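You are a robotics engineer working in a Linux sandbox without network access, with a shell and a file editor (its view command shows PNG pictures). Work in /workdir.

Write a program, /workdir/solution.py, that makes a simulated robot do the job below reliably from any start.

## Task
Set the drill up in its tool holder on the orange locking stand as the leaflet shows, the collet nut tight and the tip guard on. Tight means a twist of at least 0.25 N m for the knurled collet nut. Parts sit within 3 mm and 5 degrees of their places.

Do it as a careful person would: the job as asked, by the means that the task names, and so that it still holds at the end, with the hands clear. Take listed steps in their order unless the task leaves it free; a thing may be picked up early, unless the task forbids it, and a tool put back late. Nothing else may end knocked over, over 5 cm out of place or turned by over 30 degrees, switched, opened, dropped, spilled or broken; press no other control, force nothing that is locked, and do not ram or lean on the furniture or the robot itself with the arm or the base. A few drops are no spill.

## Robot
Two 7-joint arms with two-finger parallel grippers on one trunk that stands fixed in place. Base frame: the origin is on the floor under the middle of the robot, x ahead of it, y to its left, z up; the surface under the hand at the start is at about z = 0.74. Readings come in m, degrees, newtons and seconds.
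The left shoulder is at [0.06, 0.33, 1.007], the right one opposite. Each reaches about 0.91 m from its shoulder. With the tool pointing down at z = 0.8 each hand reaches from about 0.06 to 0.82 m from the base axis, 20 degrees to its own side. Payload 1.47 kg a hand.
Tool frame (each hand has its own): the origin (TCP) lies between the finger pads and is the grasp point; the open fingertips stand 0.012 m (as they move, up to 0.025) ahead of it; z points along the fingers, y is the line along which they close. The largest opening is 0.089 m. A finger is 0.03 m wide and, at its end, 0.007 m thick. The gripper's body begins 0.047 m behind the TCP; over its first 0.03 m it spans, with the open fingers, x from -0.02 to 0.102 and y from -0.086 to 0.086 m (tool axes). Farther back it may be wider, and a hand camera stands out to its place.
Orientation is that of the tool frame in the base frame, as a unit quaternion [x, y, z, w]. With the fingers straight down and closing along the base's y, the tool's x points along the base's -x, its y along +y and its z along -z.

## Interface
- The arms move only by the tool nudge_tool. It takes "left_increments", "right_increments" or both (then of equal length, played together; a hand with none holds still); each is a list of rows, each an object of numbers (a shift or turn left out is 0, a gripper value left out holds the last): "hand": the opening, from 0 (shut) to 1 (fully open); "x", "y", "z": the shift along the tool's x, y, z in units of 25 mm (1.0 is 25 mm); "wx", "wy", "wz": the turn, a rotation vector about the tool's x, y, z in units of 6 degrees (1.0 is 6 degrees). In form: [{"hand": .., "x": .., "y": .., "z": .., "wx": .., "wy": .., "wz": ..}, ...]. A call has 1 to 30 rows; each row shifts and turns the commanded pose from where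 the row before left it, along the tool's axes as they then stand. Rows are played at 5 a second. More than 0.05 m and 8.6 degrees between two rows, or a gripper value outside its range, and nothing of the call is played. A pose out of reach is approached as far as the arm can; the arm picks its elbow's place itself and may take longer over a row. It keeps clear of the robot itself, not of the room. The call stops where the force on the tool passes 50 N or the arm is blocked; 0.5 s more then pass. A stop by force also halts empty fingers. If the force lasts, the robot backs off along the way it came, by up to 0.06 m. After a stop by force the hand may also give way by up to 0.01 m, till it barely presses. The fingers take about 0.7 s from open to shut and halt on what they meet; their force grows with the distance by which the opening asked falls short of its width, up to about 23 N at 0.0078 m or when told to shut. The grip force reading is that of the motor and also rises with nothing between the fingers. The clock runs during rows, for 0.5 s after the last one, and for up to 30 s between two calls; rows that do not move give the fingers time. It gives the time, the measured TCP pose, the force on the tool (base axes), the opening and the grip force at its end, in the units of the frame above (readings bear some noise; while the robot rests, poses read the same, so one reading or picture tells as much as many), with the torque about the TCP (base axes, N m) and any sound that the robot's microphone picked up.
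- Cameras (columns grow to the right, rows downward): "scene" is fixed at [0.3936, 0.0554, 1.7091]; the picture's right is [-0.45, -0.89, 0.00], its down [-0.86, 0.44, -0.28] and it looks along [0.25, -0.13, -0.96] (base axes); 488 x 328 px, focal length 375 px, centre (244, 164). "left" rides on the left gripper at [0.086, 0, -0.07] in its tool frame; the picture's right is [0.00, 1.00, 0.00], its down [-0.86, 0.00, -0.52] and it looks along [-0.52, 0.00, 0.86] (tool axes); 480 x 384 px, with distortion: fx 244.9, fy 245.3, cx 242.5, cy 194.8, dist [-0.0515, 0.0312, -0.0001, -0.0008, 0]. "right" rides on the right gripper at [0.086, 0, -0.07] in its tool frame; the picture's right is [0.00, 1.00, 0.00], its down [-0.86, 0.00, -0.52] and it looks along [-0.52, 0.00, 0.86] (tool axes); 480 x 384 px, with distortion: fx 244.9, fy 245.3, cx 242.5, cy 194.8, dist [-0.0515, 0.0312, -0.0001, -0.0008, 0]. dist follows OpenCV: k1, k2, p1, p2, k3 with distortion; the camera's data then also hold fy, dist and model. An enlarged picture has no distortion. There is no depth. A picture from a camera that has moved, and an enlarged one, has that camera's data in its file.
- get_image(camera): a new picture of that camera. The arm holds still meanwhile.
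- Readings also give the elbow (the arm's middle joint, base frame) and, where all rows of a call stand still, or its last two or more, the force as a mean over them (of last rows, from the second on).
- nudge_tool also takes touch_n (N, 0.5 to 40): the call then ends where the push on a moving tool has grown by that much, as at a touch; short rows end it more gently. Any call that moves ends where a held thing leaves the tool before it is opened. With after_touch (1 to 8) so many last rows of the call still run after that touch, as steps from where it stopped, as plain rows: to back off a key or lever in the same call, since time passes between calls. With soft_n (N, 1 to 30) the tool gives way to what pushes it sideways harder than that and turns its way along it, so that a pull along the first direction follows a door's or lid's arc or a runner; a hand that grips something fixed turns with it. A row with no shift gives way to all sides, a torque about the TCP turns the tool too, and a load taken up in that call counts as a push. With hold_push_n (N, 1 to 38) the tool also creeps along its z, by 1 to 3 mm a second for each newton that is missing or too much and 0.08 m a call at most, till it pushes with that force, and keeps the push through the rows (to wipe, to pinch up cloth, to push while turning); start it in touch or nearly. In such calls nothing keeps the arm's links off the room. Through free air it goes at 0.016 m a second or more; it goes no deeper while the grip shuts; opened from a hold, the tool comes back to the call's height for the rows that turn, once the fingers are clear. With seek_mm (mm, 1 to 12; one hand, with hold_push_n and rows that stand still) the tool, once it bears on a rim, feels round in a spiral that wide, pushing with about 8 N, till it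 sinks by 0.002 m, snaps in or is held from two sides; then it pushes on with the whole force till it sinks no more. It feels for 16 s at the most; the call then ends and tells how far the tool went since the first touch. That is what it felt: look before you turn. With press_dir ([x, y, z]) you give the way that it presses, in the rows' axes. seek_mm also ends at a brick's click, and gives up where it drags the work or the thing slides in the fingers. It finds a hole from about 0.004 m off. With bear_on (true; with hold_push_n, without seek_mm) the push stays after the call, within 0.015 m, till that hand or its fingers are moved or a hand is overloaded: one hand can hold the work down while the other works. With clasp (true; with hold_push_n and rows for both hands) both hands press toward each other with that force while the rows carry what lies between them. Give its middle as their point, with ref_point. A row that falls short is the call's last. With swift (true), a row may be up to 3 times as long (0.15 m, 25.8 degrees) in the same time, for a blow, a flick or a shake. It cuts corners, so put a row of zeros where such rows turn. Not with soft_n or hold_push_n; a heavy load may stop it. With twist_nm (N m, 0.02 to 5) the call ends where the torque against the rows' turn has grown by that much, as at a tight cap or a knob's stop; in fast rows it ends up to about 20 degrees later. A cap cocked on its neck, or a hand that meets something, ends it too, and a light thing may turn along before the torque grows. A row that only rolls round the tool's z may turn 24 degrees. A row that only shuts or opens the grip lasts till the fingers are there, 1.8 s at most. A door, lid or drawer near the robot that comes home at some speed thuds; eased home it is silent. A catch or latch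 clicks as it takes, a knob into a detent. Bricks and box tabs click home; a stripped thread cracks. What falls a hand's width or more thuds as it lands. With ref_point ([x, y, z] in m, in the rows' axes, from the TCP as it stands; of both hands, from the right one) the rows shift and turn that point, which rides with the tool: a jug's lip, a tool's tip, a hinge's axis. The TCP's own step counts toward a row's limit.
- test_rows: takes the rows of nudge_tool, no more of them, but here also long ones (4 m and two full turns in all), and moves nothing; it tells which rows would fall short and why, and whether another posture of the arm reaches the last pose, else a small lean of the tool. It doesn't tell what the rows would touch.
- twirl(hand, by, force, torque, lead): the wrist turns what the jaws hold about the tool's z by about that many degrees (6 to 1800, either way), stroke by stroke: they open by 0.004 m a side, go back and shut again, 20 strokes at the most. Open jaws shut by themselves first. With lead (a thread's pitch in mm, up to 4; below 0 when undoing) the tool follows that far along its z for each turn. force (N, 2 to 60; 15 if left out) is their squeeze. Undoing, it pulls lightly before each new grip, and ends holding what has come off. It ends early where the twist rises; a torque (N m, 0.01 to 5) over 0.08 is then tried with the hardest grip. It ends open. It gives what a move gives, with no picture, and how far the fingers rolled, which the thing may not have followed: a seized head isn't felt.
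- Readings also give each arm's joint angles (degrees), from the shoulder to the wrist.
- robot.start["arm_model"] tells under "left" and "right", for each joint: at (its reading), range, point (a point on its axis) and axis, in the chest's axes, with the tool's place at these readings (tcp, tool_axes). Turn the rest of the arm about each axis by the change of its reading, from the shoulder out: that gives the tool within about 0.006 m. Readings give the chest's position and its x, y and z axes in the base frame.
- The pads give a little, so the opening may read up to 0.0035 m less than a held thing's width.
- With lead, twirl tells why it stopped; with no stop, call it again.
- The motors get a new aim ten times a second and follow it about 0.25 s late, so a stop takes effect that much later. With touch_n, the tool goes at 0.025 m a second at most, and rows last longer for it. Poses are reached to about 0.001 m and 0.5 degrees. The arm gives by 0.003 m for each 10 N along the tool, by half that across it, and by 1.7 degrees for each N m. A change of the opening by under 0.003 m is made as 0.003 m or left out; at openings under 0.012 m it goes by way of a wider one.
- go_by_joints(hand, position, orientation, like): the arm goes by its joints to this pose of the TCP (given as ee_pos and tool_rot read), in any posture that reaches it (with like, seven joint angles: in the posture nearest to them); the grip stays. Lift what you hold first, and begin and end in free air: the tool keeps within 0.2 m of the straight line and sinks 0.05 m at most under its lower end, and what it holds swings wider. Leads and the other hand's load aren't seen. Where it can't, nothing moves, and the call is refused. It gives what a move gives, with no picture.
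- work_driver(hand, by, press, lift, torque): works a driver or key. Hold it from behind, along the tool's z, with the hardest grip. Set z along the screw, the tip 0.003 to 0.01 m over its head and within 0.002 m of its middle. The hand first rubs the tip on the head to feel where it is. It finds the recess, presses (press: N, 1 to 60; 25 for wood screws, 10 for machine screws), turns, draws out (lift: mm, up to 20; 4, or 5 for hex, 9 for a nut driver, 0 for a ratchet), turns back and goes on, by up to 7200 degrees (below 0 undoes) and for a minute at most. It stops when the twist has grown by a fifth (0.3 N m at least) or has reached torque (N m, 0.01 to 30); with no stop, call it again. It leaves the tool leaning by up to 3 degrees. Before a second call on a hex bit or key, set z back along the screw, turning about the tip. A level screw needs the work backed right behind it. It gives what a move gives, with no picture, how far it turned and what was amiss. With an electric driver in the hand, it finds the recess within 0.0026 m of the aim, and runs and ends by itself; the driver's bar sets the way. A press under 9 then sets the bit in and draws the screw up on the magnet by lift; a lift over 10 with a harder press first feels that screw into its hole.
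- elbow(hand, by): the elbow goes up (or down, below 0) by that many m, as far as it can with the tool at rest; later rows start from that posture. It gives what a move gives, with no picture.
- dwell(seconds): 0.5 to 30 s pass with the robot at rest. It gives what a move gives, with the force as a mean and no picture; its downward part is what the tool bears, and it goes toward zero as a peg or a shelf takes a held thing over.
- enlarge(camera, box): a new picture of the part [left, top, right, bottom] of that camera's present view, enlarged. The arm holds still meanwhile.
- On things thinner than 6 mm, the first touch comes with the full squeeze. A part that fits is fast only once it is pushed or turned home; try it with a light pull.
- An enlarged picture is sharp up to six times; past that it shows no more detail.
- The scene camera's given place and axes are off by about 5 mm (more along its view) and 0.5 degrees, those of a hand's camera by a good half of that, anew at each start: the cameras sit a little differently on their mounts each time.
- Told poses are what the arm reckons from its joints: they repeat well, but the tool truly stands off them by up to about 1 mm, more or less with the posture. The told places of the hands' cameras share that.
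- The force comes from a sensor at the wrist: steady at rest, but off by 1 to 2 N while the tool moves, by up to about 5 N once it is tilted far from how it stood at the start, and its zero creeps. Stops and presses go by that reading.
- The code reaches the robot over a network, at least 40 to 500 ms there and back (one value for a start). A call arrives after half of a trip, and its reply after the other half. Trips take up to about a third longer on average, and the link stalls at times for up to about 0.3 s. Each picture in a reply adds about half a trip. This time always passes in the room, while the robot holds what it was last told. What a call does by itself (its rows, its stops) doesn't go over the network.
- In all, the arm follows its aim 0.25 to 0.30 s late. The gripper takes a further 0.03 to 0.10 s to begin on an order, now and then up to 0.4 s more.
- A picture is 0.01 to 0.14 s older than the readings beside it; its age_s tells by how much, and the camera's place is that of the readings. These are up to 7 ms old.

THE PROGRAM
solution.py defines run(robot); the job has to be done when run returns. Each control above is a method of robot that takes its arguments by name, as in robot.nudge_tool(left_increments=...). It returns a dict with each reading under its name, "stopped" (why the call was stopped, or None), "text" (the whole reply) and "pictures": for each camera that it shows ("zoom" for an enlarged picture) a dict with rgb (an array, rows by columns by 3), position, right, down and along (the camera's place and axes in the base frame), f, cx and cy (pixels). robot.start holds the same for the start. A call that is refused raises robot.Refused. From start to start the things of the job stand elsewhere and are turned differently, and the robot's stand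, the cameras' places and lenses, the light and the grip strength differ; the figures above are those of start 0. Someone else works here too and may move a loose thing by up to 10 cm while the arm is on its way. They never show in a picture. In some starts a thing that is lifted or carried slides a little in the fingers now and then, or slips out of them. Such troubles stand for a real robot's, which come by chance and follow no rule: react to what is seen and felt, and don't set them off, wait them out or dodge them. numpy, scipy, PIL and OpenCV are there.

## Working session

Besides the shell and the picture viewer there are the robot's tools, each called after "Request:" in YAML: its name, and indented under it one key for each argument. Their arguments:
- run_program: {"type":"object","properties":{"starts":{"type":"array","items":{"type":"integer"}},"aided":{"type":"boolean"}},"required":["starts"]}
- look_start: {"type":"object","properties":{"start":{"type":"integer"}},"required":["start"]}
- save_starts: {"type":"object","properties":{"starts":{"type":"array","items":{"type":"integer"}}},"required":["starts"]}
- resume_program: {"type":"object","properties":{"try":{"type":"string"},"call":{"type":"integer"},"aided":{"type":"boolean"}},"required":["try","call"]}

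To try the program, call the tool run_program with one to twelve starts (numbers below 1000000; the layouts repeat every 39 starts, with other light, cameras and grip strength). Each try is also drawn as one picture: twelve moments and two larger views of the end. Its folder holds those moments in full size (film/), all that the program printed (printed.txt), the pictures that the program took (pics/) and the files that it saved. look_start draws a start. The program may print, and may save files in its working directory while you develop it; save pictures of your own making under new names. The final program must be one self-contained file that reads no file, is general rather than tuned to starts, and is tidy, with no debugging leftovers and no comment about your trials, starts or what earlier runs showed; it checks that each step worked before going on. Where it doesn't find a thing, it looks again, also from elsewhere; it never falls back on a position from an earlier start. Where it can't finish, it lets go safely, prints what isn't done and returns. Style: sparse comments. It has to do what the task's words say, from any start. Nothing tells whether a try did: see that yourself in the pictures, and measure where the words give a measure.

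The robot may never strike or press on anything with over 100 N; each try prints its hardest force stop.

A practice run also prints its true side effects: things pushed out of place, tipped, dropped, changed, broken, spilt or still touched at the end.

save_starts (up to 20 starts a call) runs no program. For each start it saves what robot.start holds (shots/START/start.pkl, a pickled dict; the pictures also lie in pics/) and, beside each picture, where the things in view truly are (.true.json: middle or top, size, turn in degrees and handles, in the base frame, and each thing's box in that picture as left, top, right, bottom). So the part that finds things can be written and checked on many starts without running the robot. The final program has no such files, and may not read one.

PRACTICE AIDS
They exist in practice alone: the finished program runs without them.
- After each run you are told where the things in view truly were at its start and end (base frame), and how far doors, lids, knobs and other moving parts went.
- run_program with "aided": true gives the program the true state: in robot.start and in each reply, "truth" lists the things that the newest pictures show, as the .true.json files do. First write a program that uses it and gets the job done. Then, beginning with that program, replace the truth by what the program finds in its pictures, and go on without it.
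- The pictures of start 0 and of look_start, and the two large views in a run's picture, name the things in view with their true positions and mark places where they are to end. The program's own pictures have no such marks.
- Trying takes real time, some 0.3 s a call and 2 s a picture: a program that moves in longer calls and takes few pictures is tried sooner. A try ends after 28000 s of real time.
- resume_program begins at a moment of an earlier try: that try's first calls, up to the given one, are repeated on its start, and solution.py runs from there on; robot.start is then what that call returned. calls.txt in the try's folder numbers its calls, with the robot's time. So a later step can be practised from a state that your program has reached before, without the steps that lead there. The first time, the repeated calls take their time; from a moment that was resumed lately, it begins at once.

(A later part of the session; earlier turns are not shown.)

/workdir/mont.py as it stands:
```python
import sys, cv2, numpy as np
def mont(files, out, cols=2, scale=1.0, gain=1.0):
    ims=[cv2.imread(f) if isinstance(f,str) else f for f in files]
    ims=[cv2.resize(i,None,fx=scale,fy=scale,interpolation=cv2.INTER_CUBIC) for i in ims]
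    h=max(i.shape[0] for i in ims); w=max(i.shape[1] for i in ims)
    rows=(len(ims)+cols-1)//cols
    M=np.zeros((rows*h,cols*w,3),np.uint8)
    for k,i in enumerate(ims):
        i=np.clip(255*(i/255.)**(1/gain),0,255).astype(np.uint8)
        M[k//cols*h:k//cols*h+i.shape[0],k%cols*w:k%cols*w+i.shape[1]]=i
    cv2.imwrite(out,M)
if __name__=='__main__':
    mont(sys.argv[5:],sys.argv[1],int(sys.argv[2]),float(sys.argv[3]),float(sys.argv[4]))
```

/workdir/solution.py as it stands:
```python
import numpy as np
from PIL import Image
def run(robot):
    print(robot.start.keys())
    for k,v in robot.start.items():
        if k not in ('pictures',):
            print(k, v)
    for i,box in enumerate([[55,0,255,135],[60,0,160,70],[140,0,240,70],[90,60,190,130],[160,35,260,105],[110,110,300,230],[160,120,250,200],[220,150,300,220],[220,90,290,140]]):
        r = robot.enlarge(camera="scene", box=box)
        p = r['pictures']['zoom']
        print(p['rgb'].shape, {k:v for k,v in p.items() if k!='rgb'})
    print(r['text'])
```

View /workdir/v/a.png

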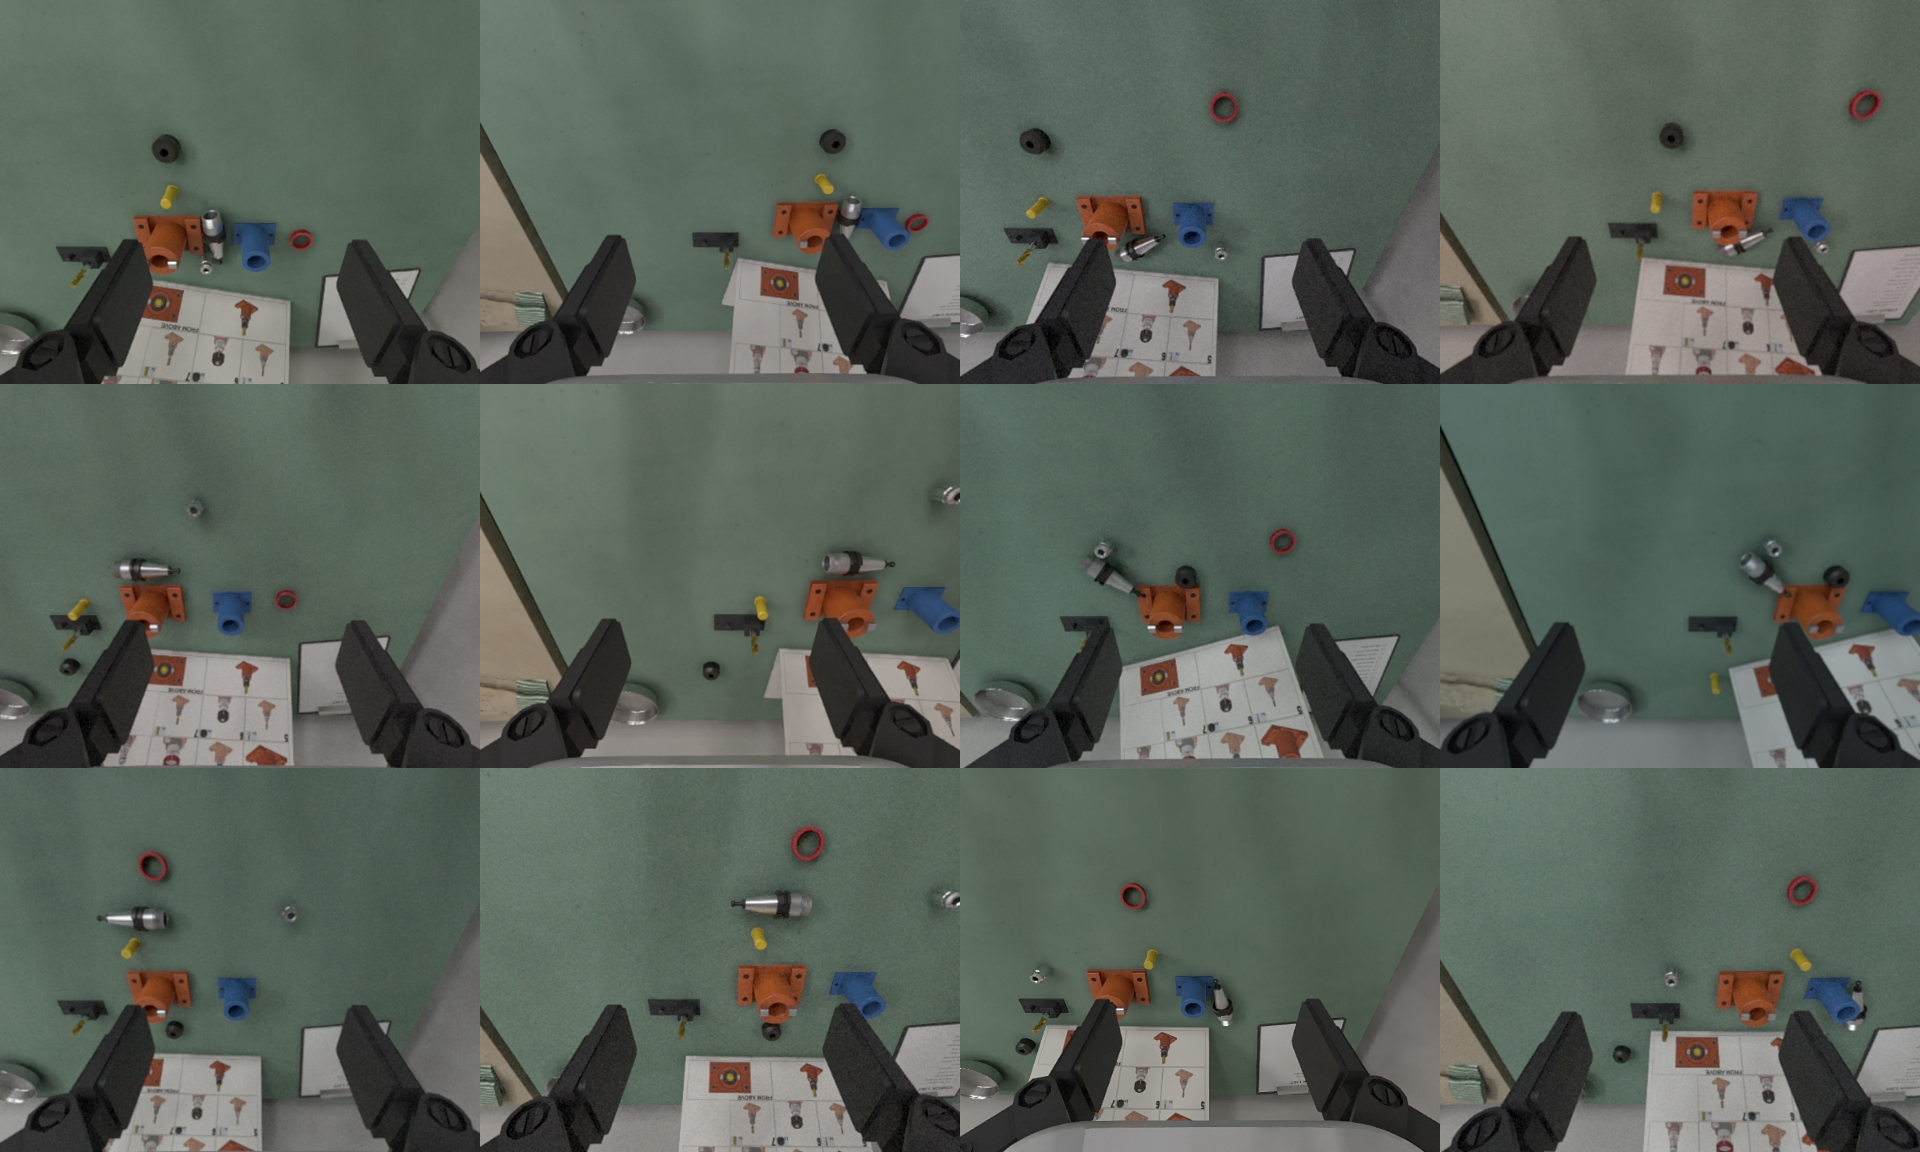

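```bash
cd /workdir; python3 - <<'EOF'
import pickle, numpy as np
np.set_printoptions(precision=4,suppress=True,linewidth=150)
from scipy.spatial.transform import Rotation as R
for s in range(0,20,2):
  st=pickle.load(open(f'shots/{s}/start.pkl','rb'))
  for h in ('left','right'):
    Rt=R.from_quat(st[h+'_tool_rot']).as_matrix();p=np.array(st[h+'_ee_pos']);c=st['pictures'][h]
    print(s,h,Rt.T@(c['position']-p),Rt.T@c['right'],Rt.T@c['along'],c['f'],c['cx'])
EOF
cat > lib0.py <<'EOF'
import time, pickle
import numpy as np
from scipy.spatial.transform import Rotation as Rot
np.set_printoptions(precision=4,suppress=True,linewidth=170)
DOWN=np.diag([-1.,1,-1])
def rot(axis,deg):
    a=np.asarray(axis,float); return Rot.from_rotvec(a/np.linalg.norm(a)*np.radians(deg)).as_matrix()
X,Y,Z=np.eye(3)
class Bot:
    def __init__(s,robot):
        s.r=robot; s.last=robot.start; s.n=0
    def call(s,name,**kw):
        r=getattr(s.r,name)(**kw)
        if 'left_ee_pos' in r: s.last=r
        return r
    def pose(s,h):
        return np.array(s.last[h+'_ee_pos']),Rot.from_quat(s.last[h+'_tool_rot']).as_matrix()
    def rows(s,p0,R0,p1,R1,step=0.03,ang=7,grip=None):
        rv=Rot.from_matrix(R0.T@R1).as_rotvec()
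        n=max(1,int(np.ceil(max(np.linalg.norm(p1-p0)/step,np.degrees(np.linalg.norm(rv))/ang))))
        out=[];R=R0
        for i in range(n):
            d=R.T@(p1-p0)/n/0.025; w=np.degrees(rv)/n/6
            row=dict(zip(('x','y','z','wx','wy','wz'),map(float,[*d,*w])))
            if grip is not None: row['hand']=grip/0.089
            out.append(row); R=R@Rot.from_rotvec(rv/n).as_matrix()
        return out
    def move(s,h,p,R=None,step=0.03,ang=7,grip=None,**kw):
        p0,R0=s.pose(h); R=R0 if R is None else R; p=np.array(p,float)
        rows=s.rows(p0,R0,p,R,step,ang,grip)
        for i in range(0,len(rows),30):
            r=s.call('nudge_tool',**{h+'_increments':rows[i:i+30]},**kw)
            if r['stopped']: break
        p1,R1=s.pose(h)
        print('move',h,p1,'err mm',(p1-p)*1e3,'deg %.2f'%np.degrees(Rot.from_matrix(R1.T@R).magnitude()),r['stopped'],'F',r[h+'_contact_force'],'q',r[h+'_joint angles'],'t',r['clock'])
        return r
    def grip(s,h,w):
        r=s.call('nudge_tool',**{h+'_increments':[{'hand':min(1,w/0.089)}]})
        print('grip',r[h+'_grip_width'],r[h+'_grip_force'],r['stopped'])
        return r
    def snap(s,name,cam,box=None):
        r=s.call('get_image',camera=cam) if box is None else s.call('enlarge',camera=cam,box=[float(b) for b in box])
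        pic=dict(r['pictures'][cam if box is None else 'zoom'])
        pic['state']={k:v for k,v in s.last.items() if k not in('pictures','arm_model','text')}
        pickle.dump(pic,open(name+'.pkl','wb'))
        return pic
def project(c,P):
    d=np.asarray(P,float)-c['position']
    z=d@c['along']
    return np.stack([c['cx']+c['f']*(d@c['right'])/z,c['cy']+c.get('fy',c['f'])*(d@c['down'])/z],-1)
EOF
cat lib0.py > solution.py; cat >> solution.py <<'EOF'
def run(robot):
    b=Bot(robot)
    r=b.move('right',[0.55,-0.2,1.0],DOWN)
    print(r['text']); print(r['pictures'].keys())
    for i in range(3):
        r=b.call('nudge_tool',right_increments=[{}]); print(b.pose('right')[0], r['clock'])
    for i in range(3):
        r=b.call('nudge_tool',right_increments=[{'x':0.01}]); print(b.pose('right')[0], r['clock'])
    print(b.call('test_rows',right_increments=[{'x':-12}]))
    print(b.call('test_rows',right_increments=[{'x':-1}]))
    r=b.call('get_image',camera='right'); print(r['text'], r.keys())
    r=b.call('enlarge',camera='right',box=[200,160,280,224]); print(r['text'], {k:v for k,v in r['pictures']['zoom'].items() if k!='rgb'},r['pictures']['zoom']['rgb'].shape)
    r=b.call('enlarge',camera='right',box=[0,0,480,384]); print(r['text'], {k:v for k,v in r['pictures']['zoom'].items() if k!='rgb'},r['pictures']['zoom']['rgb'].shape)
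    r=b.call('dwell',seconds=0.5); print(r['text'])
    # gripper shape
    b.move('left',[0.40,0.22,1.0],rot(X,-90)@rot(Y,0)@DOWN if False else DOWN)
EOF
```

```text
0 left [ 0.0857  0.0002 -0.07  ] [ 0.0001  1.     -0.0011] [-0.5162  0.001   0.8565] 244.9 242.5
0 right [ 0.0869 -0.0005 -0.0698] [ 0.0018  1.     -0.0003] [-0.5162  0.0011  0.8564] 244.9 242.5
2 left [ 0.0867  0.0002 -0.0699] [-0.0009  1.      0.001 ] [-0.5176 -0.0014  0.8556] 244.9 242.5
2 right [ 0.0858  0.0003 -0.0697] [-0.001   1.      0.0013] [-0.5168 -0.0017  0.8561] 244.9 242.5
4 left [ 0.0866  0.0006 -0.07  ] [0.0004 1.     0.0011] [-0.5179 -0.0007  0.8554] 244.9 242.5
4 right [ 0.0857 -0.0004 -0.0697] [0.0009 1.     0.0009] [-0.5186 -0.0003  0.855 ] 244.9 242.5
6 left [ 0.0863 -0.0006 -0.0698] [ 0.0014  1.     -0.0002] [-0.5179  0.0009  0.8554] 244.9 242.5
6 right [ 0.0868  0.0001 -0.07  ] [0.0008 1.     0.0001] [-0.5172  0.0003  0.8559] 244.9 242.5
8 left [ 0.0867 -0.0006 -0.0699] [0.0012 1.     0.0004] [-0.5157  0.0002  0.8567] 244.9 242.5
8 right [ 0.086   0.0005 -0.0694] [-0.0004  1.     -0.0019] [-0.5171  0.0014  0.8559] 244.9 242.5
10 left [ 0.0858  0.     -0.0699] [-0.0002  1.      0.0015] [-0.517  -0.0013  0.856 ] 244.9 242.5
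10 right [ 0.0868 -0.0008 -0.0696] [0.0004 1.     0.0017] [-0.5177 -0.0012  0.8556] 244.9 242.5
12 left [ 0.0858  0.     -0.0699] [-0.001   1.     -0.0006] [-0.5177  0.      0.8556] 244.9 242.5
12 right [ 0.0867 -0.0003 -0.0698] [-0.0004  1.     -0.0001] [-0.5176 -0.0002  0.8556] 244.9 242.5
14 left [ 0.0865 -0.0005 -0.0696] [ 0.0004  1.     -0.0002] [-0.518   0.0004  0.8553] 244.9 242.5
14 right [ 0.0862  0.0003 -0.0696] [ 0.0004  1.     -0.0011] [-0.5176  0.0012  0.8556] 244.9 242.5
16 left [ 0.0853 -0.0003 -0.0696] [-0.0006  1.     -0.0005] [-0.517  0.     0.856] 244.9 242.5
16 right [ 0.087   0.     -0.0696] [-0.0004  1.      0.0001] [-0.5174 -0.0004  0.8557] 244.9 242.5
18 left [ 0.0861 -0.0004 -0.0698] [0.0003 1.     0.0007] [-0.5167 -0.0004  0.8562] 244.9 242.5
18 right [ 0.0861  0.0004 -0.0697] [0.0005 1.     0.0013] [-0.5174 -0.0009  0.8557] 244.9 242.5
```

Request:
run_program:
  starts: [0]

```text
start 0: the program ran to its end; ended at 10 s after 14 calls; force stops 0; side effects: none; picture: runs/003_start0/film.png
truly, at the start (base frame, m): tool holder middle [0.694, -0.041, 0.762], turned 179.0 degrees; marking ring middle [0.788, 0.125, 0.746], turned -124.0 degrees; collet middle [0.566, -0.145, 0.76], turned 95.0 degrees; drill bit middle [0.74, -0.125, 0.786], turned 180.0 degrees; tip guard middle [0.559, -0.002, 0.764], turned -60.0 degrees; knurled collet nut middle [0.56, -0.081, 0.753], turned -148.0 degrees
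truly, at the end (base frame, m): tool holder middle [0.694, -0.041, 0.762], turned 179.0 degrees; marking ring middle [0.788, 0.125, 0.746], turned -124.0 degrees; collet middle [0.566, -0.145, 0.76], turned 95.0 degrees; drill bit middle [0.74, -0.125, 0.786], turned 180.0 degrees; tip guard middle [0.559, -0.002, 0.764], turned -60.0 degrees; knurled collet nut middle [0.56, -0.081, 0.753], turned -148.0 degrees
0, -150.7]
right_elbow: [0.1679, -0.3838, 1.2789]
right joints allow a turn about the tool's z of: [330.0, -50.0]
chest position: [-0.0001, 0.0002, 1.0069]
chest axes: [[1.0, 0.0001, 0.0], [-0.0001, 1.0, 0.0], [0.0, 0.0, 1.0]]
dict_keys([])
[ 0.5499 -0.1993  1.0001] 2.6
[ 0.55   -0.1993  1.0002] 3.4
[ 0.55   -0.1993  1.0002] 4.2
[ 0.55   -0.1993  1.0002] 5.0
[ 0.55   -0.1993  1.0001] 5.8
[ 0.55   -0.1993  1.0002] 6.7
{'stopped': None, 'text': 'right hand would fall short: row 1 (row 1: joint 1 at its end (1 is at the shoulder); short by 0.128 m and 0.0 degrees; no clear posture reaches the last pose from here)', 'right hand would fall short': 'row 1 (row 1: joint 1 at its end (1 is at the shoulder); short by 0.128 m and 0.0 degrees; no clear posture reaches the last pose from here)', 'pictures': {}}
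{'stopped': None, 'text': 'every row is in reach', 'every row is in reach': '', 'pictures': {}}
taken dict_keys(['stopped', 'text', 'taken', 'pictures'])
5.98 times; it has an f, cx and cy of its own {'position': array([ 0.4635, -0.1996,  1.0701]), 'right': array([-0.0003,  1.    ,  0.0006]), 'down': array([0.8565, 0.    , 0.5163]), 'along': array([ 0.5163,  0.0007, -0.8565]), 'f': 1465.3, 'cx': 254.9, 'cy': 208.9, 'age_s': 0.111} (384, 480, 3)
0.98 times; it has an f, cx and cy of its own {'position': array([ 0.4635, -0.1996,  1.0701]), 'right': array([-0.0003,  1.    ,  0.0005]), 'down': array([ 0.8565, -0.0001,  0.5163]), 'along': array([ 0.5163,  0.0007, -0.8565]), 'f': 239.9, 'cx': 241.7, 'cy': 194.7, 'age_s': 0.131} (384, 480, 3)
clock: 8.2
left_ee_pos: [0.3757, 0.1102, 1.1191]
left_tool_rot: [0.0, 1.0, 0.0, 0.0]
left_contact_force: [0.0, 0.3, 0.4]
left_mean force: [0.12, 0.35, 0.25]
left_wrist_torque: [-0.04, 0.0, 0.0]
left_grip_width: 0.0888
left_grip_force: 0.0
left_joint angles: [51.2, -17.8, -13.3, 109.5, -4.0, 87.9, -141.3]
left_elbow: [0.044, 0.3688, 1.302]
right_ee_pos: [0.55, -0.1993, 1.0001]
right_tool_rot: [0.0, 1.0, 0.0, 0.0]
right_contact_force: [-0.2, 0.1, -0.2]
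right_mean force: [-0.1, -0.03, -0.2]
right_wrist_torque: [-0.01, -0.03, 0.0]
right_grip_width: 0.0888
right_grip_force: 0.2
right_joint angles: [128.0, -19.1, -104.1, 103.6, -19.4, 72.6, -150.8]
right_elbow: [0.167, -0.3841, 1.2801]
chest position: [-0.0001, 0.0001, 1.0069]
chest axes: [[1.0, 0.0, 0.0], [0.0, 1.0, 0.0], [0.0, 0.0, 1.0]]
move left [0.4003 0.2196 1.0005] err mm [ 0.3 -0.4  0.5] deg 0.11 None F [-0.2, 0.0, 0.8] q [44.6, -25.1, -22.9, 133.6, -10.0, 70.0, -152.9] t 10.0
```

```bash
cd /workdir; cat runs/002*/printed.txt; ls runs/002*/pics; cat runs/002*/calls.txt
```

```text
cat: 'runs/002*/printed.txt': No such file or directory
ls: cannot access 'runs/002*/pics': No such file or directory
cat: 'runs/002*/calls.txt': No such file or directory
```

```bash
cd /workdir; ls runs; head -32 runs/003*/printed.txt; ls runs/003*/pics; cat runs/003*/calls.txt | cut -c1-200
```

```text
001_start0
003_start0
move right [ 0.5502 -0.1993  1.0005] err mm [0.2 0.7 0.5] deg 0.26 None F [0.1, -0.2, -0.4] q [128.4, -19.3, -104.4, 103.2, -19.6, 73.0, -150.7] t 1.8
clock: 1.8
left_ee_pos: [0.3757, 0.1104, 1.1191]
left_tool_rot: [0.0, 1.0, 0.0, 0.0]
left_contact_force: [0.2, 0.4, 0.3]
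left_wrist_torque: [-0.06, 0.03, 0.0]
left_grip_width: 0.0888
left_grip_force: 0.0
left_joint angles: [51.2, -17.8, -13.3, 109.5, -4.1, 87.8, -141.3]
left_elbow: [0.044, 0.3688, 1.302]
right_ee_pos: [0.5502, -0.1993, 1.0005]
right_tool_rot: [0.0, 1.0, -0.001, -0.002]
right_contact_force: [0.1, -0.2, -0.4]
right_wrist_torque: [0.03, 0.01, 0.01]
right_grip_width: 0.0888
right_grip_force: 0.1
right_joint angles: [128.4, -19.3, -104.4, 103.2, -19.6, 73.0, -150.7]
right_elbow: [0.1679, -0.3838, 1.2789]
right joints allow a turn about the tool's z of: [330.0, -50.0]
chest position: [-0.0001, 0.0002, 1.0069]
chest axes: [[1.0, 0.0001, 0.0], [-0.0001, 1.0, 0.0], [0.0, 0.0, 1.0]]
dict_keys([])
[ 0.5499 -0.1993  1.0001] 2.6
[ 0.55   -0.1993  1.0002] 3.4
[ 0.55   -0.1993  1.0002] 4.2
[ 0.55   -0.1993  1.0002] 5.0
[ 0.55   -0.1993  1.0001] 5.8
[ 0.55   -0.1993  1.0002] 6.7
{'stopped': None, 'text': 'right hand would fall short: row 1 (row 1: joint 1 at its end (1 is at the shoulder); short by 0.128 m and 0.0 degrees; no clear posture reaches the last pose from here)', 'right hand would fall short': 'row 1 (row 1: joint 1 at its end (1 is at the shoulder); short by 0.128 m and 0.0 degrees; no clear posture reaches the last pose from here)', 'pictures': {}}
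{'stopped': None, 'text': 'every row is in reach', 'every row is in reach': '', 'pictures': {}}
taken dict_keys(['stopped', 'text', 'taken', 'pictures'])
5.98 times; it has an f, cx and cy of its own {'position': array([ 0.4635, -0.1996,  1.0701]), 'right': array([-0.0003,  1.    ,  0.0006]), 'down': array([0.8565, 0.    , 0.5163]), 'along': array([ 0.5163,  0.0007, -0.8565]), 'f': 1465.3, 'cx': 254.9, 'cy': 208.9, 'age_s': 0.111} (384, 480, 3)
000_left.json
000_left.png
000_right.json
000_right.png
000_scene.json
000_scene.png
011_right.json
011_right.png
012_zoom.json
012_zoom.png
013_zoom.json
013_zoom.png
1 1.8 s nudge_tool
2 2.6 s nudge_tool
3 3.4 s nudge_tool
4 4.2 s nudge_tool
5 5.0 s nudge_tool
6 5.8 s nudge_tool
7 6.7 s nudge_tool
8 6.7 s test_rows
9 6.8 s test_rows
10 6.9 s get_image
11 7.0 s enlarge
12 7.1 s enlarge
13 8.2 s dwell
14 10.0 s nudge_tool
```

```bash
cd /workdir; cat >> lib0.py <<'EOF'
def rz(a):
    c,s=np.cos(a),np.sin(a);o=np.zeros_like(c);i=o+1
    return np.stack([np.stack([c,-s,o],-1),np.stack([s,c,o],-1),np.stack([o,o,i],-1)],-2)
def ry(a):
    c,s=np.cos(a),np.sin(a);o=np.zeros_like(c);i=o+1
    return np.stack([np.stack([c,o,s],-1),np.stack([o,i,o],-1),np.stack([-s,o,c],-1)],-2)
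E=np.array([0.0525,0,0.293]);F=np.array([-0.0775,0,0.3425]);G=np.array([-0.076,0,0.2468]);FL=np.diag([-1.,-1,1])
LIM=np.array([[-175.0, 175.0], [-116.0, 118.0], [-175.0, 175.0], [-3.0, 181.0], [-175.0, 175.0], [-95.0, 178.0], [-175.0, 175.0]])
SH={'left':np.array([0.06,0.33,1.007]),'right':np.array([0.06,-0.33,1.007])}
SG={'left':np.array([-1,1,-1,1,-1,1,-1]),'right':np.ones(7)}
def fk(h,q):
    q=np.radians(np.array(q)*SG[h]);R=rz(q[0])@ry(q[1])@rz(q[2]);e=SH[h]+R@E;R=R@ry(q[3]);w=e+R@F
    R=R@rz(q[4])@ry(q[5]);return w+R@G,R@rz(q[6])@FL,e,w
def ik_all(h,p,R):
    q7=np.radians(np.arange(-172,172.1,1.));R6=R@FL@rz(-q7);v=p-R6@G-SH[h]
    e,f=np.linalg.norm(E),np.linalg.norm(F)
    c=((v**2).sum(1)-e*e-f*f)/(2*e*f);ok=np.abs(c)<1
    q7,R6,v,c=q7[ok],R6[ok],v[ok],c[ok]
    q4=np.arccos(c)+np.arctan2(E[0],E[2])-np.arctan2(F[0],F[2])
    v4=ry(-q4)@E+F;v6=np.einsum('nji,nj->ni',R6,v);s=-v6[:,1]/v4[:,0];ok=np.abs(s)<1
    q7,R6,q4,v4,v6,s=[a[ok] for a in(q7,R6,q4,v4,v6,s)]
    out=[];el=[]
    for q5 in(np.arcsin(s),np.pi-np.arcsin(s)):
        q6=np.arctan2(v4[:,0]*np.cos(q5),v4[:,2])-np.arctan2(v6[:,0],v6[:,2])
        R3=R6@ry(-q6)@rz(-q5)@ry(-q4)
        for k in(1,-1):
            q2=k*np.arccos(np.clip(R3[:,2,2],-1,1));q1=np.arctan2(k*R3[:,1,2],k*R3[:,0,2]);q3=np.arctan2(k*R3[:,2,1],-k*R3[:,2,0])
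            out.append(np.stack([q1,q2,q3,q4,q5,q6,q7],1));el.append(R3@E)
    Q=np.degrees(np.concatenate(out))*SG[h];Q=(Q+180)%360-180;el=np.concatenate(el)
    ok=((Q>LIM[:,0]+3)&(Q<LIM[:,1]-3)).all(1)
    return Q[ok],el[ok]
def ik(h,p,R):
    Q,el=ik_all(h,np.array(p,float),R)
    if not len(Q): return None
    cost=(Q[:,2]/60)**2+(Q[:,4]/120)**2+(Q[:,0]/150)**2-el[:,2]*5+(np.maximum(0,np.abs(Q[:,6])-150)/20)**2
    return Q[np.argmin(cost)]
def goj(b,h,p,R):
    q=ik(h,p,R)
    if q is None: print('no ik',p); return False
    t=b.last['clock']
    try: r=b.call('go_by_joints',hand=h,position=[float(x) for x in p],orientation=[float(x) for x in Rot.from_matrix(R).as_quat()],like=[float(x) for x in q])
    except b.r.Refused as e: print('refused',e); return False
    p1,R1=b.pose(h)
    print('goj',h,p1,'err',(p1-p)*1e3,'%.2f'%np.degrees(Rot.from_matrix(R1.T@R).magnitude()),r['stopped'],q.round(),r[h+'_joint angles'],'dt %.1f'%(r['clock']-t))
    return True
CP=np.array([0.0862,0,-0.0698]);CR=np.array([[0,1,0],[-0.856,0,-0.517],[-0.517,0,0.856]]).T
def cam_pose(pos,target,down):
    a=np.array(target,float)-pos;a/=np.linalg.norm(a);d=np.array(down,float);d-=a*(d@a);d/=np.linalg.norm(d)
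    R=Rot.from_matrix(np.c_[np.cross(d,a),d,a]@CR.T).as_matrix();return np.array(pos)-R@CP,R
def zoom_at(b,h,name,P,size):
    p,R=b.pose(h);d=CR.T@(R.T@(np.array(P)-p)-CP);u=242.5+245*d[0]/d[2];v=194.8+245*d[1]/d[2];s=max(40,245*size/2/d[2])
    u=np.clip(u,s,480-s);v=np.clip(v,.8*s,384-.8*s)
    return b.snap(name,h,[u-s,v-.8*s,u+s,v+.8*s])
EOF
cat lib0.py > solution.py; cat >> solution.py <<'EOF'
def run(robot):
    b=Bot(robot)
    for h in SH: print(fk(h,robot.start[h+'_joint angles'])[0],b.pose(h)[0])
    goj(b,'left',[0.33,0.40,1.05],DOWN)
    goj(b,'right',[0.45,-0.2,1.0],DOWN)
    for st in (0.01,0.02,0.04):
      for i in range(5):
        r=b.call('nudge_tool',right_increments=[{'x':st}]); print(st,b.pose('right')[0], r['clock'])
    r=b.call('nudge_tool',right_increments=[{'x':0.01}]*8); print(b.pose('right')[0], r['clock'])
    # low side views
    for k,(pos,tg) in enumerate([([0.40,-0.10,0.80],[0.6,-0.08,0.77])]):
        p,R=cam_pose(pos,tg,Z)
        goj(b,'right',p+[0,0,.15],R); b.move('right',p,R)
        b.snap('s_full','right')
        for n,P,s in [('collet',[.566,-.145,.76],.06),('nut',[.56,-.081,.753],.06),('guard',[.559,-.002,.764],.07),('drill',[.74,-.125,.786],.12),('stand',[.665,.05,.785],.15)]:
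            zoom_at(b,'right','s_'+n,P,s)
        b.move('right',p+[0,0,.2],R)
    # top views
    for n,P,s,hh in [('collet',[.566,-.145,.78],.05,.17),('nut',[.56,-.081,.766],.06,.19),('guard',[.559,-.002,.788],.05,.17),('holder',[.694,-.041,.762],.15,.23),('stand',[.665,.05,.82],.14,.18),('drill',[.74,-.125,.80],.12,.19)]:
        p,R=cam_pose(np.array(P)+[0,0,hh],P,-X)
        if goj(b,'right',p,R):
            zoom_at(b,'right','t_'+n,P,s)
    goj(b,'right',[0.45,-0.1,1.0],DOWN)
EOF
```

```text
(no output)
```

Request:
run_program:
  starts: [0]

```text
start 0: the program ran to its end; ended at 45 s after 40 calls; force stops 0; side effects: none; picture: runs/004_start0/film.png
truly, at the start (base frame, m): tool holder middle [0.694, -0.041, 0.762], turned 179.0 degrees; marking ring middle [0.788, 0.125, 0.746], turned -124.0 degrees; collet middle [0.566, -0.145, 0.76], turned 95.0 degrees; drill bit middle [0.74, -0.125, 0.786], turned 180.0 degrees; tip guard middle [0.559, -0.002, 0.764], turned -60.0 degrees; knurled collet nut middle [0.56, -0.081, 0.753], turned -148.0 degrees
truly, at the end (base frame, m): tool holder middle [0.694, -0.041, 0.762], turned 179.0 degrees; marking ring middle [0.788, 0.125, 0.746], turned -124.0 degrees; collet middle [0.566, -0.145, 0.76], turned 95.0 degrees; drill bit middle [0.74, -0.125, 0.786], turned 180.0 degrees; tip guard middle [0.559, -0.002, 0.764], turned -60.0 degrees; knurled collet nut middle [0.56, -0.081, 0.753], turned -148.0 degrees
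 [0.33   0.3995 1.0501] err [ 0.  -0.5  0.1] 0.36 None [-36. -42.  15. 137.  10.  84. 154.] [-37.6, -42.0, 16.1, 137.3, 10.9, 83.5, 153.1] dt 6.5
goj right [ 0.4499 -0.2     0.9999] err [-0.1  0.  -0.1] 0.26 None [  32.  -13.  -13.  125.   -3.   68. -159.] [32.2, -12.7, -12.6, 124.5, -3.0, 67.9, -158.8] dt 1.7
0.01 [ 0.4498 -0.2     0.9998] 9.1
0.01 [ 0.4499 -0.2     0.9999] 9.9
0.01 [ 0.4499 -0.2     0.9999] 10.7
0.01 [ 0.4499 -0.2     0.9999] 11.5
0.01 [ 0.4488 -0.1996  1.0001] 12.3
0.02 [ 0.4489 -0.1997  1.0001] 13.1
0.02 [ 0.4473 -0.2001  1.0001] 14.0
0.02 [ 0.4473 -0.1999  1.0001] 14.8
0.02 [ 0.4473 -0.1999  1.0001] 15.6
0.02 [ 0.4466 -0.1996  0.9998] 16.4
0.04 [ 0.4451 -0.2003  1.    ] 17.2
0.04 [ 0.4444 -0.1995  0.9998] 18.0
0.04 [ 0.4438 -0.2005  0.9997] 18.8
0.04 [ 0.443  -0.1997  0.9999] 19.6
0.04 [ 0.4413 -0.2005  0.9999] 20.4
[ 0.4399 -0.1994  1.    ] 22.6
goj right [ 0.5077 -0.0886  0.9717] err [-0.4957  0.5804 -0.1884] 0.21 None [  5. -11.  22. 141. -83.  13. -80.] [5.8, -10.5, 21.5, 140.5, -83.1, 13.9, -80.4] dt 2.4
move right [ 0.509  -0.089   0.8223] err mm [0.8043 0.1804 0.4116] deg 0.51 None F [0.5, 0.3, 0.4] q [6.9, 13.2, 24.7, 137.6, -128.2, 29.2, -35.5] t 26.8
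move right [ 0.5084 -0.0888  1.0211] err mm [ 0.2043  0.3804 -0.7884] deg 0.47 None F [1.1, -0.4, 0.2] q [10.8, -16.2, 17.4, 140.8, -61.7, 15.6, -101.1] t 29.5
goj right [ 0.5281 -0.1452  0.8458] err [-0.1999 -0.2     0.1129] 0.23 None [ 16.   8.   2. 138. -66.  11.  81.] [15.4, 7.7, 3.0, 138.1, -65.0, 10.5, 80.2] dt 4.3
goj right [ 0.5232 -0.0812  0.852 ] err [ 0.9001 -0.2     0.3129] 0.30 None [ 26.  10.   3. 133. -60.  17.  83.] [25.8, 10.1, 2.2, 133.1, -58.9, 16.7, 82.0] dt 1.1
goj right [ 0.5216 -0.0018  0.854 ] err [0.3001 0.2    0.3129] 0.38 None [ 38.  16.  -0. 124. -53.  23.  84.] [37.5, 16.4, 0.1, 123.5, -52.4, 23.3, 83.4] dt 1.2
goj right [ 0.6567 -0.0411  0.8878] err [ 0.4001 -0.1     0.1129] 0.14 None [ 30.  27.  -3. 105. -33.  24.  55.] [30.3, 26.9, -3.1, 104.6, -32.4, 23.8, 54.8] dt 1.6
goj right [0.6278 0.0494 0.8953] err [ 0.5001 -0.6    -0.3871] 0.08 None [ 39.  31.  -2.  96. -34.  32.  63.] [39.4, 30.8, -2.8, 96.2, -33.4, 31.9, 62.7] dt 1.1
goj right [ 0.7021 -0.1244  0.8857] err [-0.1999  0.6     0.0129] 0.30 None [ 21.  28.  -3. 104. -25.  20.  40.] [19.0, 28.4, -0.7, 103.7, -26.5, 20.4, 41.0] dt 1.4
goj right [ 0.4503 -0.0998  1.0001] err [0.3 0.2 0.1] 0.26 None [  22.   -4.    8.  116.    1.   68. -150.] [19.5, -4.4, 10.7, 116.3, 1.0, 67.9, -150.2] dt 4.6
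```

```bash
cd /workdir; D=$(ls -d runs/* | tail -1); cat $D/printed.txt; ls $D $D/pics
```

```text
[0.3758 0.1106 1.1192] [0.3757 0.11   1.1192]
[ 0.4071 -0.22    1.0949] [ 0.4073 -0.2202  1.0949]
goj left [0.33   0.3995 1.0501] err [ 0.  -0.5  0.1] 0.36 None [-36. -42.  15. 137.  10.  84. 154.] [-37.6, -42.0, 16.1, 137.3, 10.9, 83.5, 153.1] dt 6.5
goj right [ 0.4499 -0.2     0.9999] err [-0.1  0.  -0.1] 0.26 None [  32.  -13.  -13.  125.   -3.   68. -159.] [32.2, -12.7, -12.6, 124.5, -3.0, 67.9, -158.8] dt 1.7
0.01 [ 0.4498 -0.2     0.9998] 9.1
0.01 [ 0.4499 -0.2     0.9999] 9.9
0.01 [ 0.4499 -0.2     0.9999] 10.7
0.01 [ 0.4499 -0.2     0.9999] 11.5
0.01 [ 0.4488 -0.1996  1.0001] 12.3
0.02 [ 0.4489 -0.1997  1.0001] 13.1
0.02 [ 0.4473 -0.2001  1.0001] 14.0
0.02 [ 0.4473 -0.1999  1.0001] 14.8
0.02 [ 0.4473 -0.1999  1.0001] 15.6
0.02 [ 0.4466 -0.1996  0.9998] 16.4
0.04 [ 0.4451 -0.2003  1.    ] 17.2
0.04 [ 0.4444 -0.1995  0.9998] 18.0
0.04 [ 0.4438 -0.2005  0.9997] 18.8
0.04 [ 0.443  -0.1997  0.9999] 19.6
0.04 [ 0.4413 -0.2005  0.9999] 20.4
[ 0.4399 -0.1994  1.    ] 22.6
goj right [ 0.5077 -0.0886  0.9717] err [-0.4957  0.5804 -0.1884] 0.21 None [  5. -11.  22. 141. -83.  13. -80.] [5.8, -10.5, 21.5, 140.5, -83.1, 13.9, -80.4] dt 2.4
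move right [ 0.509  -0.089   0.8223] err mm [0.8043 0.1804 0.4116] deg 0.51 None F [0.5, 0.3, 0.4] q [6.9, 13.2, 24.7, 137.6, -128.2, 29.2, -35.5] t 26.8
move right [ 0.5084 -0.0888  1.0211] err mm [ 0.2043  0.3804 -0.7884] deg 0.47 None F [1.1, -0.4, 0.2] q [10.8, -16.2, 17.4, 140.8, -61.7, 15.6, -101.1] t 29.5
goj right [ 0.5281 -0.1452  0.8458] err [-0.1999 -0.2     0.1129] 0.23 None [ 16.   8.   2. 138. -66.  11.  81.] [15.4, 7.7, 3.0, 138.1, -65.0, 10.5, 80.2] dt 4.3
goj right [ 0.5232 -0.0812  0.852 ] err [ 0.9001 -0.2     0.3129] 0.30 None [ 26.  10.   3. 133. -60.  17.  83.] [25.8, 10.1, 2.2, 133.1, -58.9, 16.7, 82.0] dt 1.1
goj right [ 0.5216 -0.0018  0.854 ] err [0.3001 0.2    0.3129] 0.38 None [ 38.  16.  -0. 124. -53.  23.  84.] [37.5, 16.4, 0.1, 123.5, -52.4, 23.3, 83.4] dt 1.2
goj right [ 0.6567 -0.0411  0.8878] err [ 0.4001 -0.1     0.1129] 0.14 None [ 30.  27.  -3. 105. -33.  24.  55.] [30.3, 26.9, -3.1, 104.6, -32.4, 23.8, 54.8] dt 1.6
goj right [0.6278 0.0494 0.8953] err [ 0.5001 -0.6    -0.3871] 0.08 None [ 39.  31.  -2.  96. -34.  32.  63.] [39.4, 30.8, -2.8, 96.2, -33.4, 31.9, 62.7] dt 1.1
goj right [ 0.7021 -0.1244  0.8857] err [-0.1999  0.6     0.0129] 0.30 None [ 21.  28.  -3. 104. -25.  20.  40.] [19.0, 28.4, -0.7, 103.7, -26.5, 20.4, 41.0] dt 1.4
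goj right [ 0.4503 -0.0998  1.0001] err [0.3 0.2 0.1] 0.26 None [  22.   -4.    8.  116.    1.   68. -150.] [19.5, -4.4, 10.7, 116.3, 1.0, 67.9, -150.2] dt 4.6
runs/004_start0:
calls.txt
film
film.png
pics
printed.txt
s_collet.pkl
s_drill.pkl
s_full.pkl
s_guard.pkl
s_nut.pkl
s_stand.pkl
solution.py
t_collet.pkl
t_drill.pkl
t_guard.pkl
t_holder.pkl
t_nut.pkl
t_stand.pkl

runs/004_start0/pics:
000_left.json
000_left.png
000_right.json
000_right.png
000_scene.json
000_scene.png
025_right.json
025_right.png
026_zoom.json
026_zoom.png
027_zoom.json
027_zoom.png
028_zoom.json
028_zoom.png
029_zoom.json
029_zoom.png
030_zoom.json
030_zoom.png
034_zoom.json
034_zoom.png
036_zoom.json
036_zoom.png
038_zoom.json
038_zoom.png
040_zoom.json
040_zoom.png
042_zoom.json
042_zoom.png
045_zoom.json
045_zoom.png
```

```bash
cd /workdir; cat > pk.py <<'EOF'
import pickle,sys,cv2,numpy as np
from mont import mont
def load(f): return pickle.load(open(f,'rb'))
def ortho(pic,P,u,v,w,h,res):
    """resample pic on the plane through P spanned by u (right), v (down); mm grid ticks"""
    a=(np.arange(int(w/res))*res-w/2)[None,:,None]; b=(np.arange(int(h/res))*res-h/2)[:,None,None]
    d=np.array(P)+a*np.array(u)+b*np.array(v)-pic['position']
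    z=d@pic['along']
    mx=pic['cx']+pic['f']*(d@pic['right'])/z-.5; my=pic['cy']+pic['f']*(d@pic['down'])/z-.5
    im=cv2.remap(np.ascontiguousarray(pic['rgb'][...,::-1]),mx.astype('f'),my.astype('f'),cv2.INTER_CUBIC)
    im=(255*(im/255.)**(1/1.6)).astype('u1')
    for k in range(-int(w*100),int(w*100)+1):
        x=int((k*.005+w/2)/res); cv2.line(im,(x,0),(x,10 if k%2 else 20),(0,255,255),1)
        if k%2==0: cv2.putText(im,str(k*5),(x+2,30),0,.4,(0,255,255))
    for k in range(-int(h*100),int(h*100)+1):
        y=int((k*.005+h/2)/res); cv2.line(im,(0,y),(10 if k%2 else 20,y),(0,255,255),1)
        if k%2==0: cv2.putText(im,str(-k*5),(22,y+4),0,.4,(0,255,255))
    return im
def side(pic,P,w,h,res):
    d=np.array(P)-pic['position'];u=np.cross(d,[0,0,1.]);u/=np.linalg.norm(u)
    return ortho(pic,P,u,[0,0,-1.],w,h,res)
def top(pic,P,w,h,res): return ortho(pic,P,[0,-1.,0],[-1.,0,0],w,h,res)
EOF
python3 - <<'EOF'
from pk import *
D='runs/004_start0/'
ims=[side(load(D+f's_{n}.pkl'),P,.06,.06,1e-4) for n,P in [('collet',[.566,-.145,.76]),('nut',[.56,-.081,.76]),('guard',[.559,-.002,.76])]]
ims+=[top(load(D+f't_{n}.pkl'),P,.06,.06,1e-4) for n,P in [('collet',[.566,-.145,.78]),('nut',[.56,-.081,.766]),('guard',[.559,-.002,.788])]]
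mont(ims,'v/a.png',3)
ims=[side(load(D+f's_{n}.pkl'),P,.16,.12,2e-4) for n,P in [('drill',[.74,-.125,.79]),('stand',[.665,.05,.79])]]
ims+=[top(load(D+f't_{n}.pkl'),P,.16,.14,2e-4) for n,P in [('holder',[.694,-.041,.762]),('stand',[.665,.05,.815])]]
mont(ims,'v/b.png',2)
EOF
```

```text
(no output)
```

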